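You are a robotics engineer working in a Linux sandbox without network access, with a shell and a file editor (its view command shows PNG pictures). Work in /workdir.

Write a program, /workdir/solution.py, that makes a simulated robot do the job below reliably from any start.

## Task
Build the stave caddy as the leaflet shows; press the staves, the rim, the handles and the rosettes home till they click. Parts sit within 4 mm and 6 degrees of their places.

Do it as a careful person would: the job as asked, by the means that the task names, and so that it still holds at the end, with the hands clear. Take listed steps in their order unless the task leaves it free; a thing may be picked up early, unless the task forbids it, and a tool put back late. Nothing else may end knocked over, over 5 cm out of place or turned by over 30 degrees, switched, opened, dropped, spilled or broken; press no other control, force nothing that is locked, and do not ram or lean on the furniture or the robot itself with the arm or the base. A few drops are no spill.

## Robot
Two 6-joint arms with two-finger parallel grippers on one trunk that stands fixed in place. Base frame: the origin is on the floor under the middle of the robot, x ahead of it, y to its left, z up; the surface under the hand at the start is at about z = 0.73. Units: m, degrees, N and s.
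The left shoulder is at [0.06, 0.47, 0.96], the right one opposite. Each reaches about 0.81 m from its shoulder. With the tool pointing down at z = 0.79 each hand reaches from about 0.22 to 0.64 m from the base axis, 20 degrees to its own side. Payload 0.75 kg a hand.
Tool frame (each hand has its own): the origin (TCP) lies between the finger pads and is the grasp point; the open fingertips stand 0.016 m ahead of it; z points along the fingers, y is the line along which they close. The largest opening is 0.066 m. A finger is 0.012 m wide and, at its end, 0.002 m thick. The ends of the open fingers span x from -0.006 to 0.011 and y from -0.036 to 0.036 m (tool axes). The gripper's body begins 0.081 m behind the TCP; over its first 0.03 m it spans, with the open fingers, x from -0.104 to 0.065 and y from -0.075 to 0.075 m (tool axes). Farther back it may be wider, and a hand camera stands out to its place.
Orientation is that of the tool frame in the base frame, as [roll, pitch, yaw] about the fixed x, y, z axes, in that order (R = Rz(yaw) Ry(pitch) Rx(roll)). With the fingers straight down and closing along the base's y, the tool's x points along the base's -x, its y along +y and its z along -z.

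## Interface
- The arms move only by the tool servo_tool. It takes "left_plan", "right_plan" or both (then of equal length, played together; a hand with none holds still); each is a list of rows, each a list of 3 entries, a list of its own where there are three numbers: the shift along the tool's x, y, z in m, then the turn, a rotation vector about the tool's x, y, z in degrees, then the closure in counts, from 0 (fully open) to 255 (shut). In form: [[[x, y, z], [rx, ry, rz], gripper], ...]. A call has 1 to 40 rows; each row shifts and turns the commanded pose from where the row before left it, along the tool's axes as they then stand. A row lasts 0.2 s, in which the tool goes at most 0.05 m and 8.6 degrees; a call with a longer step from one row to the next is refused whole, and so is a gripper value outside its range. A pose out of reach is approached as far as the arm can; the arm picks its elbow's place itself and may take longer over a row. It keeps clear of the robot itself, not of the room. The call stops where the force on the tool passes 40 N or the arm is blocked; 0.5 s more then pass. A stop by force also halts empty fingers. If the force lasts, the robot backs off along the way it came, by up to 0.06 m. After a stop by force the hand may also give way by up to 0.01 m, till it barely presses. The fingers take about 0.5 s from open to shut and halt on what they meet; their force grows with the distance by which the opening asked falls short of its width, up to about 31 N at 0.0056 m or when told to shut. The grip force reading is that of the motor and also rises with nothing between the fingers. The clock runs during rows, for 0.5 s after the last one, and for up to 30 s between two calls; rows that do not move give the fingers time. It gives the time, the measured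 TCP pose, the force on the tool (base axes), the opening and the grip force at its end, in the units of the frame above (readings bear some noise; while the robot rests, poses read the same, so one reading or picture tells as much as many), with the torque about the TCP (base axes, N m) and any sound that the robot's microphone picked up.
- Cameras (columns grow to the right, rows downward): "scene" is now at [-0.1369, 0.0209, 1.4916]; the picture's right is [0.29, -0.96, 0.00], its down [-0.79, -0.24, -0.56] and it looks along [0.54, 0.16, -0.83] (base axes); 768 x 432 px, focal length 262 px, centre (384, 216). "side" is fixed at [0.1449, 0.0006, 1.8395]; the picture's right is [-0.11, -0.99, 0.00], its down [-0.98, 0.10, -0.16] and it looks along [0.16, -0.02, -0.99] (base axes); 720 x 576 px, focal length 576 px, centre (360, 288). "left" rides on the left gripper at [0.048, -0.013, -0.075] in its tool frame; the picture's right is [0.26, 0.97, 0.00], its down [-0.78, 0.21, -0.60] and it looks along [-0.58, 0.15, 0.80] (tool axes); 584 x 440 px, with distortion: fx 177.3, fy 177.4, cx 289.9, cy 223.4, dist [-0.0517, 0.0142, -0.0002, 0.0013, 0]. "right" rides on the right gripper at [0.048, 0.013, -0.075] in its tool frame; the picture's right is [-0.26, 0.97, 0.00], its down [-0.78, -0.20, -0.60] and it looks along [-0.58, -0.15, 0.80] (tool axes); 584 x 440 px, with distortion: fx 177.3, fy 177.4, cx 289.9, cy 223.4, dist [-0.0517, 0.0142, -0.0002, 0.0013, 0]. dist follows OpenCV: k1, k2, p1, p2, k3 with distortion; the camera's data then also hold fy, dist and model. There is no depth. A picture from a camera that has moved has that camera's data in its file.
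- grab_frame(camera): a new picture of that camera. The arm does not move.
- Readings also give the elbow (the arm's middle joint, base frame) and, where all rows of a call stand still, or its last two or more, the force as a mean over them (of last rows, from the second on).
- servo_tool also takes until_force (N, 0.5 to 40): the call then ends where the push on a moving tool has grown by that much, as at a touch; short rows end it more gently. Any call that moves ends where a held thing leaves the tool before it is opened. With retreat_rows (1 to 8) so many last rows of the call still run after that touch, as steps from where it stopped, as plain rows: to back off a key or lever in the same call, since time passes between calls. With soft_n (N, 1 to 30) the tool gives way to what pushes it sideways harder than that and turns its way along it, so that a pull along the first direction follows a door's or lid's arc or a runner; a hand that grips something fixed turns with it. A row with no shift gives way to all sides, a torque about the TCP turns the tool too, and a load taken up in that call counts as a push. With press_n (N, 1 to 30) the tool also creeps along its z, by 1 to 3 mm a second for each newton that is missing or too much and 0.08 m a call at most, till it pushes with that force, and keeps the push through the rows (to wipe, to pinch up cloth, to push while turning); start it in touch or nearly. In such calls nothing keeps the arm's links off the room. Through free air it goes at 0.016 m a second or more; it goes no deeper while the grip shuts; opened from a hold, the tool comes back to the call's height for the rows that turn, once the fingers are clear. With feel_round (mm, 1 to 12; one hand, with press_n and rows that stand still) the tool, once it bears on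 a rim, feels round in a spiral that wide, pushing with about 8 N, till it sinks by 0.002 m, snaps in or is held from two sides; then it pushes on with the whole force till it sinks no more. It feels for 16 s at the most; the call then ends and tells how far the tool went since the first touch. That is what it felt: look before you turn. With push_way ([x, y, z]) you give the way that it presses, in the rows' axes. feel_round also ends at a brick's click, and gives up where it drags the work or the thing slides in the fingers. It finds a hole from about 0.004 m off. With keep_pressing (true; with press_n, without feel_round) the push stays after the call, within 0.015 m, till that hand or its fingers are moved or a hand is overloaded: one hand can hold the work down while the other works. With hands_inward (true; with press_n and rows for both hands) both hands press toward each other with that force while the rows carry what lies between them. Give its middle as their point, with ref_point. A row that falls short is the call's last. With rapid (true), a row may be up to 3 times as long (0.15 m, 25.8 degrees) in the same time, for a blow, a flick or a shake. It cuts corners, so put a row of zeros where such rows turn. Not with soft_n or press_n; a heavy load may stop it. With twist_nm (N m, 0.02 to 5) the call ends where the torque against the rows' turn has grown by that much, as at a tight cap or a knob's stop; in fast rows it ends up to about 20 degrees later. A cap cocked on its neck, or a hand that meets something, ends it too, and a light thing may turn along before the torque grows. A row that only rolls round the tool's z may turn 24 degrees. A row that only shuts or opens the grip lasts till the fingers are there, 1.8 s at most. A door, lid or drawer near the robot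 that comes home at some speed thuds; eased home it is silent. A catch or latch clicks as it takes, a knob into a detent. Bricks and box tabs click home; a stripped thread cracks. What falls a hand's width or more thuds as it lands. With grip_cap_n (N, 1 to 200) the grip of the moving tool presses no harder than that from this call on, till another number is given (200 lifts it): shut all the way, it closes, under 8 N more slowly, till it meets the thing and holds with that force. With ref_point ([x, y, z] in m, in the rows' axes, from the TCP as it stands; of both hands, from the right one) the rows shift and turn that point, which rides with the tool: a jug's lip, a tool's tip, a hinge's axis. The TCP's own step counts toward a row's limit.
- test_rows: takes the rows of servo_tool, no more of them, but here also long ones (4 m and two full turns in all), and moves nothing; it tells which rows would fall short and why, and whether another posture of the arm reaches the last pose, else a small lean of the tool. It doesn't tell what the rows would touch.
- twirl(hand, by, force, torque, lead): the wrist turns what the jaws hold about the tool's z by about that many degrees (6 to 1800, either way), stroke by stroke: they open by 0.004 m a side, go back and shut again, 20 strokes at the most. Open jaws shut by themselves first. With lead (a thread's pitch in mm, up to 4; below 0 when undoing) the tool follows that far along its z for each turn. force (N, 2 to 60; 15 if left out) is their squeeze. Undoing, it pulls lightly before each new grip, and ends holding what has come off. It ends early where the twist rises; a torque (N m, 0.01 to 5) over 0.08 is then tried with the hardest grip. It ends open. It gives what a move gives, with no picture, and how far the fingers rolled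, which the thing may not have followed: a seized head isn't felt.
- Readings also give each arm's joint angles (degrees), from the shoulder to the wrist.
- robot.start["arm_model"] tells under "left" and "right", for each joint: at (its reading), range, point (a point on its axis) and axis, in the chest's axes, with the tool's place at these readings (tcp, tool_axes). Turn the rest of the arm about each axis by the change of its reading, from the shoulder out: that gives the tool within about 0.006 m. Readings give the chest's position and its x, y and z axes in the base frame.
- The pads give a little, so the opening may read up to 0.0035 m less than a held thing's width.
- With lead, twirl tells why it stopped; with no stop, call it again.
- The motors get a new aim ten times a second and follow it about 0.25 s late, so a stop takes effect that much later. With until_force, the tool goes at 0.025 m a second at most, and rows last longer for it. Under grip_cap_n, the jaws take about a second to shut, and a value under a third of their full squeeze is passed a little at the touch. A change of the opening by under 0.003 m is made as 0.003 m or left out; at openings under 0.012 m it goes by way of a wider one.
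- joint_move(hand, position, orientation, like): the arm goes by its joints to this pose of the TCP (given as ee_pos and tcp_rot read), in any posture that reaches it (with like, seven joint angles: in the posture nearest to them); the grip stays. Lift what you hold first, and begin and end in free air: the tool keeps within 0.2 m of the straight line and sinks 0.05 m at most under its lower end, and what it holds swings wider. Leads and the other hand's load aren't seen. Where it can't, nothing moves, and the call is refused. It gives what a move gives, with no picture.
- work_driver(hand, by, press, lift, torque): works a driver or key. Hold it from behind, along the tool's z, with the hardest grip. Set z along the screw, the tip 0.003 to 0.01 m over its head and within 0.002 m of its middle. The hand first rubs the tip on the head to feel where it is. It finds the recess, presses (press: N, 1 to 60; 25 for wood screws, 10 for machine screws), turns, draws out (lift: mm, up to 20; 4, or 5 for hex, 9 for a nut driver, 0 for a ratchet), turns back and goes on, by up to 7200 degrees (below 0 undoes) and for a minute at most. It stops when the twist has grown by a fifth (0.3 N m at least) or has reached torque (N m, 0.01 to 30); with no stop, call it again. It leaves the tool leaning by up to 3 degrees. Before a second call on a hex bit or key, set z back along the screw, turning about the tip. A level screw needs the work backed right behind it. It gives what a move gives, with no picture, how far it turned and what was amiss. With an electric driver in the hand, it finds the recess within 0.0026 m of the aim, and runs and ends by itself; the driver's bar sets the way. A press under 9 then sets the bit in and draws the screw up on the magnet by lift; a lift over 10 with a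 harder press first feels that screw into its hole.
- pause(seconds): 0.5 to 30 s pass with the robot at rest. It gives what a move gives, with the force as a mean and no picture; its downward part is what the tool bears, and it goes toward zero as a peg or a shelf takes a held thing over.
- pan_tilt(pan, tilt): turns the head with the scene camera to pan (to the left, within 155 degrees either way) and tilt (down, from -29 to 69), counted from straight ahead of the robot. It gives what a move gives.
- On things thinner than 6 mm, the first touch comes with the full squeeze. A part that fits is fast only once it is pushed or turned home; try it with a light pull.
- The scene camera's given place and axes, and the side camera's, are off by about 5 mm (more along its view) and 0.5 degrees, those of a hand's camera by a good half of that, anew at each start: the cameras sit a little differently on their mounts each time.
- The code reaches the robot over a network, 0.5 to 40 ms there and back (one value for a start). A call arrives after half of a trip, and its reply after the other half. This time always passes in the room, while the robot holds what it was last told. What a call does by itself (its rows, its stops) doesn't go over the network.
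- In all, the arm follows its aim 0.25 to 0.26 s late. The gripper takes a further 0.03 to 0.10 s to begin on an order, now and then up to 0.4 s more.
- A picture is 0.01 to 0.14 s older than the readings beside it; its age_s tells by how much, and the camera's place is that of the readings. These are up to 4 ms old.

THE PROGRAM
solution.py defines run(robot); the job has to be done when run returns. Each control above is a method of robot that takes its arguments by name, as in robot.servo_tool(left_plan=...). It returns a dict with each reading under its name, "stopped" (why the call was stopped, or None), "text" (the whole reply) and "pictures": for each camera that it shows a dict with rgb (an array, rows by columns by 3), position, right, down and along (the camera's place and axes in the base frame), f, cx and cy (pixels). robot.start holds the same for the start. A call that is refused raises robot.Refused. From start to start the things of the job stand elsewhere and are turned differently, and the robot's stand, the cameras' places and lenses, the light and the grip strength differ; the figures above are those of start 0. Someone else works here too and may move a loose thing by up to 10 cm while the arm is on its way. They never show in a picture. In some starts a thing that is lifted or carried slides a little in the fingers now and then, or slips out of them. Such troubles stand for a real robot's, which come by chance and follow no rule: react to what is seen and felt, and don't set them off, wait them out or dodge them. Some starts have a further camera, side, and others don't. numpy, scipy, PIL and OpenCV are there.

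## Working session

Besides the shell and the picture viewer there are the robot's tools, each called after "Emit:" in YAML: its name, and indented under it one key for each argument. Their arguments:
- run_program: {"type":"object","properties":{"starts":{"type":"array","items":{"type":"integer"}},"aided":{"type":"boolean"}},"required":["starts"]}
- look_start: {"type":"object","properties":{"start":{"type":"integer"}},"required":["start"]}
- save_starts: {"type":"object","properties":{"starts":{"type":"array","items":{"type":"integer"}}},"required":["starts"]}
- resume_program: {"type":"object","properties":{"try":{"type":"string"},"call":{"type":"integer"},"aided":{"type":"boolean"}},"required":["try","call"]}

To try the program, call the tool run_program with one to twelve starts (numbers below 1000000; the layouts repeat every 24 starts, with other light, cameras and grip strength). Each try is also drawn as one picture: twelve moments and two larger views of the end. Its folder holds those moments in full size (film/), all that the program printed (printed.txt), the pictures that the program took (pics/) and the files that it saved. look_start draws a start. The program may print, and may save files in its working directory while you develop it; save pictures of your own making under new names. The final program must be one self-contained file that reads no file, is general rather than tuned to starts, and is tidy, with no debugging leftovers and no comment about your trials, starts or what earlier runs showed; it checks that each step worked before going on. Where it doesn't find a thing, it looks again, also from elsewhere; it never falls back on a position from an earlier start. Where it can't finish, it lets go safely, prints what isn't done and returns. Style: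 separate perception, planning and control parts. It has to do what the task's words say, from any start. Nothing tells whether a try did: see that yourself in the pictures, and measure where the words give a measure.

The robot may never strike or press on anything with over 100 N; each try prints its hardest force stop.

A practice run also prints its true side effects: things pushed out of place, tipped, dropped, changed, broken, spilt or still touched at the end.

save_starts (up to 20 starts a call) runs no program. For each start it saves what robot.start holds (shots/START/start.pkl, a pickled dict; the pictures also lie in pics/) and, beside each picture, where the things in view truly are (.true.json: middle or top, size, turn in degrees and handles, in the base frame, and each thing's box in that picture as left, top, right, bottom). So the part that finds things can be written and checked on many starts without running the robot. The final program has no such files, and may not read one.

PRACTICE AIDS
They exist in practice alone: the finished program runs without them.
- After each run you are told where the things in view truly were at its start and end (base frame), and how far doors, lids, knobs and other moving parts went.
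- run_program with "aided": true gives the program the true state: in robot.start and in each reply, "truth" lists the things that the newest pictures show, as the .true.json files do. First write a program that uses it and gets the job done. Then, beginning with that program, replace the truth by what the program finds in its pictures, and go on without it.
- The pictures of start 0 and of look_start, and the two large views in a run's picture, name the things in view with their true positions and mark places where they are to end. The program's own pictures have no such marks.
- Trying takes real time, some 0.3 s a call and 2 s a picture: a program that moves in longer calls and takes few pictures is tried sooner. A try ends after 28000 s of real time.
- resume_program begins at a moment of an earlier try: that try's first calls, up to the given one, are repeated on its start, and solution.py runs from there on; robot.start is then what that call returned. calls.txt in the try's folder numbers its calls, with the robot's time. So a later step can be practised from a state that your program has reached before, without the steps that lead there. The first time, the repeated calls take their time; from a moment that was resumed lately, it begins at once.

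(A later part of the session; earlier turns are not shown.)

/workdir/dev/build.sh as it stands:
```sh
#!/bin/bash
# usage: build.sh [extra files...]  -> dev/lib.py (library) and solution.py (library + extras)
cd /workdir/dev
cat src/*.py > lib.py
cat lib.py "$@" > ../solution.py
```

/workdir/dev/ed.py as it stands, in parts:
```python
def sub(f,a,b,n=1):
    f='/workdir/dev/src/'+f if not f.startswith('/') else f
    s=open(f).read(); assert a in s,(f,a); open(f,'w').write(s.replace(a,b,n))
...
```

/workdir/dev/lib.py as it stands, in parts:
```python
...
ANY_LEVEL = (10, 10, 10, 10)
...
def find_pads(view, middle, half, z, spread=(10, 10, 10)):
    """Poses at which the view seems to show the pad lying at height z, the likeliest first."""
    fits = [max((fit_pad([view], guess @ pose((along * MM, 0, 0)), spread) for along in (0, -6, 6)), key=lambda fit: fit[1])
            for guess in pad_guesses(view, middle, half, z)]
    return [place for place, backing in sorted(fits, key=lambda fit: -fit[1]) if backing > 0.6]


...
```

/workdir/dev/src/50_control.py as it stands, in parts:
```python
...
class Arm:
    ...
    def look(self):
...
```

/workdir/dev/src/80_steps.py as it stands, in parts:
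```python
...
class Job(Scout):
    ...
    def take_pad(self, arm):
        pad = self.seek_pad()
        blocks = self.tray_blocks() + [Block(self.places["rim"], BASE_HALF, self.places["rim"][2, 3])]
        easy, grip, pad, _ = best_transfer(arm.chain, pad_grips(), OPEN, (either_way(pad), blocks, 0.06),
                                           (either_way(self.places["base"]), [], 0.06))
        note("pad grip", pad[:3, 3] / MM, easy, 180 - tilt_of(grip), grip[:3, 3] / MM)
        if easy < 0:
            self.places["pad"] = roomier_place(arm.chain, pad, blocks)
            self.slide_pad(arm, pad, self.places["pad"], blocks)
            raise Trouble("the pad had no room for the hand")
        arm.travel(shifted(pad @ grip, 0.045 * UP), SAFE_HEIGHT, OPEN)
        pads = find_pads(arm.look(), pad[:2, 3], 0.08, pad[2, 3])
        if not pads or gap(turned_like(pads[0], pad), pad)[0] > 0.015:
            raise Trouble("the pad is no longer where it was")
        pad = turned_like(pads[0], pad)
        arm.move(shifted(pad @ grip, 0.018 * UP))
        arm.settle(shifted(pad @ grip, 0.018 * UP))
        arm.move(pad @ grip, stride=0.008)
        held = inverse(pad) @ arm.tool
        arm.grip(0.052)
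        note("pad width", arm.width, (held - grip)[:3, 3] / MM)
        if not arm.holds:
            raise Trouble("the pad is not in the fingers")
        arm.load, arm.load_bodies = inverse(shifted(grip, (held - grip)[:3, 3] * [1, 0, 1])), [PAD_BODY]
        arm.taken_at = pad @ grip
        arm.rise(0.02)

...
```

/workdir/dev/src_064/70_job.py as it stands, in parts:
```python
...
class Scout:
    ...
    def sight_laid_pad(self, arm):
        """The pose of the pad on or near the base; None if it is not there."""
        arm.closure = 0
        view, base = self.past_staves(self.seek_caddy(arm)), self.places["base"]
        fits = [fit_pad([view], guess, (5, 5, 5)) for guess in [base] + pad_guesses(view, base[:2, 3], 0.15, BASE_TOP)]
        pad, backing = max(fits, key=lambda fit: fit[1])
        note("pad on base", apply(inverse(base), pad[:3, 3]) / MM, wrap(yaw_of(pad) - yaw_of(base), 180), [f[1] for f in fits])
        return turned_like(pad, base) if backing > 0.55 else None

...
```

```bash
cd /workdir/dev; cat > /tmp/e.py <<'E'
from ed import *
sub("80_steps.py","pads = find_pads(arm.look(), pad[:2, 3], 0.08, pad[2, 3])","pads = find_pads(arm.look(), pad[:2, 3], 0.08, pad[2, 3], ANY_LEVEL)")
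sub("70_job.py","if backing > 0.55 else None","if backing > 0.45 else None")
E
./py /tmp/e.py; cat src/50_control.py src/82_top.py
```

```text
# ======================================================================================
# Control
# ======================================================================================

STIFFNESS = np.array([43.0, 265.0, 227.0, 10.4, 37.0, 10.4])
# How far each joint's aim lies beyond the joint while it turns down (first row) or up;
# for the shoulder, per metre of reach.
TRAILS = np.array([[-0.28, -4.05, -0.85, -0.08, -0.12, -0.23], [0.28, -0.95, -0.18, 0.12, 0.0, 0.24]])
TRAIL_SPREAD = np.array([0.3, 0.55, 0.5, 0.35, 0.45, 0.35])
AIM_LOW, AIM_HIGH = np.array([[-174, -100, 16, -174, -100, -174], [174, 69.5, 176, 174, 125.5, 174]])
OPEN = 66 * MM


def closure_for(width):
    return int(round(np.clip(255 * (1 - width / OPEN), 0, 255)))


class Arm:
    """Drives one arm to true poses, allowing for the sag and the friction of its soft joints."""

    def __init__(self, robot, name):
        self.robot, self.name, self.chain = robot, name, Chain(name)
        self.closure, self.clicks, self.hooking = 0, 0, None
        self.load, self.load_bodies, self.taken_at = np.eye(4), [cuboid(0, 0, 0, 0)], None
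        self.take(robot.start)
        self.assume(self.joints)
        self.trails, self.run_up, self.adrift = TRAILS.copy(), np.zeros(6), True

    def take(self, reply):
        rotation = Rotation.from_euler("xyz", reply[self.name + "_tcp_rot"], degrees=True).as_matrix()
        self.joints = self.chain.solve(pose(reply[self.name + "_ee_pos"], rotation))
        self.width = reply[self.name + "_width"]
        self.force = np.array(reply[self.name + "_wrist_force"], float)
        self.reply = reply
        self.listen(reply)

    def listen(self, reply):
        self.clicks += sum(str(reply.get("heard")).count(sound) for sound in ("snap", "click"))

    def assume(self, aim):
        """Takes it that the robot's command stands at these joint aims."""
        self.aim, self.command = np.array(aim), self.chain.forward(aim)
        self.goal, self.trail = self.joints.copy(), aim - self.joints
        self.strain, self.side_push = np.zeros(6), np.zeros(3)

    @property
    def tool(self):
        return self.chain.true_pose(self.joints)

    @property
    def target(self):
        return self.chain.true_pose(self.goal)

    @property
    def holds(self):
        """Whether something keeps the fingers apart, or has been hooked between them at their present closure."""
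        return self.closure == self.hooking or self.width > OPEN * (1 - self.closure / 255) + 2.5 * MM

    def at(self, point):
        """Where a point of the tool is."""
        return apply(self.tool, point)

    def overhang(self):
        """How far below the TCP a held part may reach."""
        corners = apply(self.load, np.vstack(self.load_bodies)) if self.holds else np.zeros((1, 3))
        return np.linalg.norm(corners[:, ::2], axis=1).max()

    def loading(self, q):
        """Scale of each joint's trail: the shoulder's grows with the reach."""
        wrist = self.chain.links(q)[1][4]
        return np.array([1, np.linalg.norm((wrist - self.chain.shoulder)[:2]), 1, 1, 1, 1])

    def at_rest(self, q):
        """The aims that hold the joints at q."""
        return q + self.trails.mean(0) * self.loading(q)

    def jump(self, tool):
        """Goes to a pose by the joints, after which the robot's aim is known exactly."""
        q = self.at_rest(self.chain.joints_for(tool))
        aim = self.chain.forward(q)
        angles = Rotation.from_matrix(aim[:3, :3]).as_euler("xyz", degrees=True)
        self.take(self.robot.joint_move(hand=self.name, position=aim[:3, 3].tolist(), orientation=angles.tolist(),
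                                        like=np.insert(q, 2, 0.0).tolist()))
        self.assume(q)
        self.adrift = False

    def rows_to(self, aim, eased):
        """Rows that take the robot's command to these joint aims; eased rows slow down towards the end."""
        aim = np.clip(aim, AIM_LOW, AIM_HIGH)
        start, end = self.command, self.chain.forward(aim)
        distance, angle = gap(start, end)
        count = int(max(distance / 0.047, angle / 8.2)) + 1
        shares = list(np.arange(1, count + 1) / count)
        while eased and (1 - ([0] + shares)[-2]) * (distance + angle * 2 * MM) > 1.5 * MM:
            shares.insert(-1, (1 + ([0] + shares)[-2]) / 2)
        rows = []
        for share in shares:
            step = inverse(self.command) @ blend(start, end, share)
            shift, turn = np.round(step[:3, 3], 4), np.round(to_rotvec(step[:3, :3]), 2)
            rows.append([shift.tolist(), turn.tolist(), self.closure])
            self.command = self.command @ pose(shift, from_rotvec(turn))
        self.aim = aim
        return rows

    def send(self, aims, rest=1, **options):
        """Plays these joint aims as rows and waits for some rows more."""
        rows = [row for k, aim in enumerate(aims) for row in self.rows_to(aim, k == len(aims) - 1)]
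        rows += [[[0, 0, 0], [0, 0, 0], self.closure]] * rest
        for first in range(0, len(rows), 40):
            self.take(self.robot.servo_tool(**{self.name + "_plan": rows[first:first + 40]}, **options))
            if "left the tool" in str(self.reply["stopped"]):
                self.hooking = None
            if self.reply["stopped"] or "out of reach" in self.reply["text"]:
                self.assume(self.joints + self.trail)
                self.adrift = True
                raise Trouble("the %s arm was stopped: %s" % (self.name, self.reply["stopped"] or "out of reach"))

    def aims_along(self, waypoints, stride):
        """Joint aims for straight lines through the waypoints, each ahead of its joint by the trail."""
        aims, start = [], self.target
        self.run_up = np.zeros(6)
        for end in waypoints:
            distance, angle = gap(start, end)
            count = int(max(distance / stride, angle / 7.5)) + 1
            for k in range(count):
                q = self.chain.joints_for(blend(start, end, (k + 1) / count))
                step = q - self.goal
                self.run_up = np.where(step * self.run_up > 0, self.run_up + step, step)
                wanted = np.where(step > 0, self.trails[1], self.trails[0]) * self.loading(q)
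                self.trail = self.trail + (wanted - self.trail) * np.clip(np.abs(self.run_up) / 0.05 - 0.5, 0, 1)
                self.goal = q
                aims.append(q + self.trail)
            start = end
        return aims

    def move(self, *waypoints, stride=0.04, rest=1, free=True):
        """Moves through the waypoints; in free air, learns the trails from where it has got to."""
        self.send(self.aims_along(waypoints, stride), rest)
        if free:
            self.goal, self.trail = self.joints.copy(), self.aim - self.joints
            loading = self.loading(self.goal)
            surprise = np.clip(self.trail / loading - self.trails, -1, 1) * np.clip(2 * loading, 0, 1) ** 4
            self.trails += 0.35 * surprise * [self.run_up < -0.07, self.run_up > 0.07]
            self.adrift |= (np.abs(self.trails - TRAILS) > 1.4 * TRAIL_SPREAD).any()
            self.trails = np.clip(self.trails, TRAILS - TRAIL_SPREAD, TRAILS + TRAIL_SPREAD)

    def travel(self, tool, height, width=None):
        """Rises to a height, crosses over without winding up the wrist, and comes down to a pose."""
        start, end = (shifted(m, max(height - m[2, 3], 0) * UP) for m in (self.target, tool))
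        if self.adrift:
            note("RESYNC", self.name, (self.trails - TRAILS).ravel())
            self.move(start, free=False)
            with contextlib.suppress(self.robot.Refused):
                self.jump(start)
        first, last = self.chain.solve(start), self.chain.solve(end)
        count = int(np.abs(last - first).max() / 20) + 1
        over = [pose(blend(start, end, share)[:3, 3], self.chain.forward(first + share * (last - first))[:3, :3])
                for share in np.arange(1, count) / count]
        if width is not None:
            if gap(start, self.target)[0] > MM:
                self.move(start, rest=0, free=False)
            self.closure = closure_for(width)
        self.move(start, *over, end, tool)

    def settle(self, tool, point=(0, 0, 0), within=0.7 * MM, tries=5):
        """Moves until a point of the tool is where this pose puts it."""
        for _ in range(tries):
            distance = np.linalg.norm(self.at(point) - apply(tool, point))
            if distance < within and gap(self.tool, tool)[1] < 0.7:
                break
            self.move(tool, stride=0.01)

    def grip(self, width):
        self.closure, self.hooking = closure_for(width), None
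        self.send([], rest=4)

    def bear(self, tool, point, newtons, stride=0.008):
        """Takes a point of the tool to a place, at whatever height it bears, and pushes it down there.

        The aims trail as on a way down, and are strained beyond the joints so that the push is
        straight; what the point then misses sideways is made up for in the next push.
        """
        place = apply(tool, point)
        tool, start = shifted(tool, UP * (self.at(point) - place)), self.target
        self.goal = self.chain.joints_for(shifted(start, (tool[2, 3] - start[2, 3] + 2 * MM) * UP))
        aims = np.array(self.aims_along([tool], stride))
        aims = np.vstack([aims, aims[-1]])
        levers = self.chain.levers(self.goal + self.chain.offsets, place)
        strain = np.degrees(levers @ (self.side_push - newtons * UP) / STIFFNESS)
        if not self.strain.any():
            aims = np.vstack([aims, aims[-1], aims[-1]])
        strains, self.strain = np.linspace(self.strain, strain, len(aims) + 1)[1:], strain
        self.send(aims + strains)
        miss = (place - self.at(point)) * [1, 1, 0]
        wanted = self.side_push + 0.6 * np.linalg.solve(levers.T / STIFFNESS @ levers, miss) * [1, 1, 0]
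        axes = spin(2, bearing(place - self.chain.shoulder))
        self.side_push = axes @ np.clip(wanted @ axes, -6, 6)

    def relax(self):
        """Stops pushing and stays where it is."""
        aim = self.at_rest(self.joints)
        self.send(np.linspace(self.aim, aim, 3)[1:])
        self.assume(aim)

    def press(self, tool, point, most, lowest, highest=np.inf):
        """Pushes down at a pose, harder and harder, until a click.

        It ends without one at the most force, when the point has sunk below the lowest height,
        or when a fair push leaves it above the highest.
        """
        clicks, pushed = self.clicks, []
        for newtons in np.arange(6, most + 13, 3.5):
            self.bear(tool, point, newtons)
            pushed.append((newtons, *((self.at(point) - apply(tool, point)) / MM).round(1), round(self.force[2], 1)))
            height = self.at(point)[2]
            if self.clicks > clicks or height < lowest or self.force[2] > (most if height < highest else 9):
                break
        note("press", len(pushed), np.array(pushed[0]), np.array(pushed[-1]), self.clicks - clicks)
        self.relax()

    def rise(self, height, stride=0.012):
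        self.move(shifted(self.target, height * UP), stride=stride, free=False)

    def past_load(self, view):
        """The view without what the held part hides."""
        return view.behind([apply(self.tool @ self.load, body) for body in self.load_bodies if self.holds])

    def look(self):
        reply = self.robot.grab_frame(camera=self.name)
        self.listen(reply)
        view = View(reply["pictures"][self.name], self.tool @ self.chain.mount(), self.joints.copy(), self.width)
        mask_fingers(view, self.chain.mount())
        if not self.holds:
            mask_platform(view)
        return view

    # The rim

    def fit_on_rim(self):
        self.persist(self.right, self.take_rim, self.put_rim, self.rim_sits)
        self.rimmed = True

    def take_rim(self, arm):
        rim = self.seek_rim()
        easy, grip, rim, _ = best_transfer(arm.chain, rim_grips(), 0.04, (either_way(rim), self.tray_blocks(), 0.1),
                                           (either_way(self.rim_seat()), [], 0.05))
        note("rim grip", rim[:3, 3] / MM, easy, 180 - tilt_of(grip), grip[:3, 3] / MM)
        arm.travel(shifted(rim @ grip, 0.05 * UP), self.floor, 0.05)
        seen, backing = fit_rim(arm.look(), rim, (6, 6, 3, 1, 1, 3))
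        note("rim again", (seen - rim)[:3, 3] / MM, tilt_of(seen), backing)
        if backing < 0.5:
            raise Trouble("the rim is no longer where it was")
        self.close_on(arm, seen, grip, 0.04, 0.014, RIM_BODY)
        self.lift_clear(arm)

    def put_rim(self, arm):
        hand = inverse(arm.load)
        aside = pose((-0.04 * hand[:3, 0] - 2.1 * hand[:3, 3]) * [1, 1, 0])
        seat = easiest(arm.chain, [seat @ hand for seat in either_way(self.rim_seat())], arm.width) @ arm.load
        view = self.hover(arm, [shifted(seat, 0.04 * UP) @ aside])
        load, backing = fit_load(view, arm.tool, arm.load, rim_outline)
        if backing < 0.5:
            self.put_back(arm)
            raise Trouble("the rim is not to be seen in the fingers")
        arm.load = load
        self.confirm_caddy(arm, arm.past_load(view))
        tool = turned_like(self.rim_seat(RIM_THICKNESS), seat) @ inverse(load)
        arm.move(shifted(tool, 0.025 * UP), shifted(tool, 0.005 * UP))
        self.push_home(arm, tool, load[:3, 3], 4.5 * MM, 0.036)
        arm.rise(0.035)

    def rim_sits(self, arm):
        """Whether the rim is on the staves; if it has not clicked yet, both fingertips press it home."""
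        for _ in range(3):
            arm.closure = 0
            view = self.look_at(arm, self.rim_seat()[:3, 3], 0.16) or arm.look()
            guesses = [self.rim_seat(), self.rim_seat(6 * MM)] + rim_guesses(view, self.rim_seat()[:2, 3], 0.2, STAVE_TOP)
            rim, backing = max((fit_rim(view, guess, (4, 4, 4, 2, 2, 2)) for guess in guesses), key=lambda fit: fit[1])
            note("rim on", (rim - self.rim_seat())[:3, 3] / MM, tilt_of(rim), backing, self.clicked)
            if backing < 0.6 or rim[2, 3] > STAVE_TOP + 9 * MM or tilt_of(rim) > 5:
                return False
            self.places["base"] = turned_like(levelled(rim, BASE_TOP), self.places["base"])
            if self.clicked:
                return True
            plans = [(grip_at(rim[:3, 3], rim[:3, :3] @ hand_down(yaw, lean), lowest_corner(lean)), lean)
                     for yaw in (0, 180) for lean in range(-24, 41, 8)]
            tool, lean = max(plans, key=lambda plan: ease(arm.chain, plan[0], OPEN, lift=0.03) - abs(plan[1]) / 100)
            arm.travel(shifted(tool, 8 * MM * UP), self.floor, OPEN)
            arm.settle(shifted(tool, 6 * MM * UP), lowest_corner(lean), within=MM)
            arm.move(shifted(tool, -2 * MM * UP), stride=0.003, free=False)
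            if not self.clicked:
                arm.press(tool, lowest_corner(lean), 31, STAVE_TOP - 6 * MM)
            arm.rise(0.03)
        return self.clicked or rim[2, 3] < STAVE_TOP + 2 * MM

    # The handles

    def fit_on_handles(self):
        for self.seat in sorted(HANDLE_SEATS, key=lambda seat: -(self.rim_seat() @ seat)[0, 3]):
            self.persist(self.right, self.take_handle, self.put_handle, self.handle_sits)
            self.handles.append(self.seat)
            self.on_rim.append(apply(self.seat, HANDLE_BODY))
            checkpoint(self, "handle")

    def take_handle(self, arm):
        handle = self.seek_handle()
        easy, grip, handle, _ = best_transfer(arm.chain, handle_grips(), 0.03, (either_way(handle), [], 0.06),
                                              (either_way(self.rim_seat() @ self.seat), [], 0.06))
        note("handle grip", easy, 180 - tilt_of(grip))
        arm.travel(shifted(handle @ grip, 0.055 * UP), self.floor, 0.03)
        self.close_on(arm, handle, grip, 0.03, 0.045, [HANDLE_BODY])
        arm.rise(0.025)

    def put_handle(self, arm):
        self.floor = TOP_HEIGHT
        view = self.hover(arm, either_way(self.rim_seat(0.06) @ self.seat))
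        self.confirm_caddy(arm, arm.past_load(view))
        hovering = arm.tool @ arm.load
        arm.move(turned_like(self.rim_seat(0.06) @ self.seat, hovering) @ inverse(arm.load))
        arm.move(turned_like(self.rim_seat(0.018) @ self.seat, hovering) @ inverse(arm.load))
        close = arm.look()
        self.spot_caddy(arm.past_load(close))
        arm.load = sight_held_handle([view, close], arm.tool, arm.load)
        tool = turned_like(self.rim_seat(HANDLE_PEG) @ self.seat, hovering) @ inverse(arm.load)
        self.push_home(arm, tool, arm.load[:3, 3], 4 * MM, 0.026)
        arm.rise(0.055)

    def handle_sits(self, arm):
        """Whether a handle stands in its holes; one that has not clicked yet is pressed home."""
        for _ in range(3):
            arm.closure = 0
            view = self.seek_caddy(arm)
            seat = self.rim_seat() @ self.seat
            shares = [handle_shows(view, shifted(seat, above * UP)) for above in (0, 5 * MM)]
            note("handle on", shares, self.clicked)
            if self.clicked or max(shares) < 0.4:
                return self.clicked
            top = apply(seat, (HANDLE_TOP + 4 * MM) * UP)
            bore = self.tap_home(arm, top, top, self.caddy_blocks(), 9 * MM)
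        return self.clicked or bore

    # The rosettes

    def fit_on_rosettes(self):
        for self.hole in ROSETTE_HOLES:
            self.persist(self.right, self.take_rosette, self.put_rosette, self.rosette_sits)
            self.on_rim.append(ROSETTE_BODY + self.hole - ROSETTE_PIN * UP)
            checkpoint(self, "rosette")

    def rosette_place(self, above):
        """The pose of a rosette whose pin ends so far above the mouth of its hole."""
        return self.rim_seat(above) @ pose(self.hole)

    def take_rosette(self, arm):
        """Takes a rosette; one that has tipped over where it is hard to get at is laid down elsewhere instead."""
        rosette = self.seek_rosette()
        blocks = self.tray_blocks() + self.caddy_blocks() + [Block(pose(), (1, 1), min(rosette[2, 3], TRAY))]
        self.rosettes.insert(0, rosette)
        plan = best_transfer(arm.chain, rosette_grips(), 0.042, (level_ways(rosette), blocks, 0.06),
                             (any_way(self.rosette_place(-ROSETTE_PIN)), self.caddy_blocks(), 0.06))
        note("rosette grip", plan[0], 180 - tilt_of(plan[1]), 180 - tilt_of(plan[2] @ plan[1]))
        if plan[0] < 0 and tilt_of(rosette) > 10:
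            places = handy_places(arm.chain, rosette, self.spare_spots(), rosette_grips(), 0.042, blocks)
            easy, grip, _, place = best_transfer(arm.chain, tipped_grips(), 0.042, ([rosette], blocks, 0.06), (places, blocks, 0.06))
            note("rosette move", easy, 180 - tilt_of(rosette @ grip), place[:3, 3] / MM)
            if easy > plan[0] + 0.1:
                self.pick_rosette(arm, rosette, grip)
                self.set_down(arm, place @ inverse(arm.load))
                self.rosettes[0] = place
                raise Trouble("the rosette had no room for the hand")
        self.pick_rosette(arm, plan[2], plan[1])
        self.rosettes.pop(0)

    def pick_rosette(self, arm, rosette, grip):
        arm.travel(shifted(rosette @ grip, 0.035 * UP), self.floor, 0.05)
        face = apply(rosette, ROSETTE_FACE * UP)
        seen, likeness = fit_rosette([arm.look()], rosette)
        shift = apply(seen, ROSETTE_FACE * UP) - face
        note("rosette again", shift / MM, tilt_of(seen), likeness)
        if likeness < 0.25 or np.linalg.norm(shift) > 0.012 or abs(tilt_of(seen) - tilt_of(rosette)) > 10:
            raise Trouble("the rosette is no longer where it was")
        self.close_on(arm, shifted(rosette, shift), grip, 0.042, 0.014, [ROSETTE_BODY])
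        if arm.width < 0.016:
            arm.grip(0.042)
            raise Trouble("the rosette has tipped in the fingers")
        arm.rise(0.03)

    def put_rosette(self, arm):
        tools = [place @ inverse(arm.load) for place in any_way(self.rosette_place(-ROSETTE_PIN))]
        rotation = easiest(arm.chain, tools, 0.04, self.caddy_blocks())[:3, :3]

        def held_at(above):
            return grip_at(self.rosette_place(above)[:3, 3], rotation, arm.load[:3, 3])

        arm.travel(held_at(0.05), self.crossing(arm))
        self.confirm_caddy(arm, arm.past_load(arm.look()))
        arm.move(held_at(0.05), held_at(0.006))
        view = arm.look()
        self.spot_caddy(arm.past_load(view))
        load, backing = sight_held_rosette(view, arm.tool, arm.load)
        if backing < 0.45:
            self.put_back(arm)
            raise Trouble("the rosette is not to be seen in the fingers")
        arm.load = load
        self.push_home(arm, held_at(0), arm.load[:3, 3], 3 * MM, 0.04)
        arm.rise(0.03)

    def rosette_sits(self, arm):
        """Whether a rosette is in its hole; one that has not clicked yet is pressed home."""
        for _ in range(3):
            arm.closure = 0
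            view = self.seek_caddy(arm)
            seat = self.rosette_place(-ROSETTE_PIN)
            seen = find_rosettes(view, seat[:2, 3], 0.03, seat[2, 3])
            note("rosette on", [(s - seat)[:3, 3] / MM for s in seen], self.clicked)
            if self.clicked or not seen:
                return self.clicked
            top = apply(seat, (HEART_TOP + 3 * MM) * UP)
            bore = self.tap_home(arm, top, top, self.caddy_blocks(), 9 * MM)
        return self.clicked or bore

    def withdraw(self):
        """Sets down what is still held and takes both hands clear."""
        for arm, step in itertools.product((self.left, self.right), (self.back_off, self.put_back, self.park)):
            if step != self.put_back or arm.holds:
                with contextlib.suppress(Trouble, arm.robot.Refused):
                    step(arm)
```

```bash
cd /workdir/dev; ./build.sh devlog.py e30.py && python -c "import lib"
```

```text
(no output)
```

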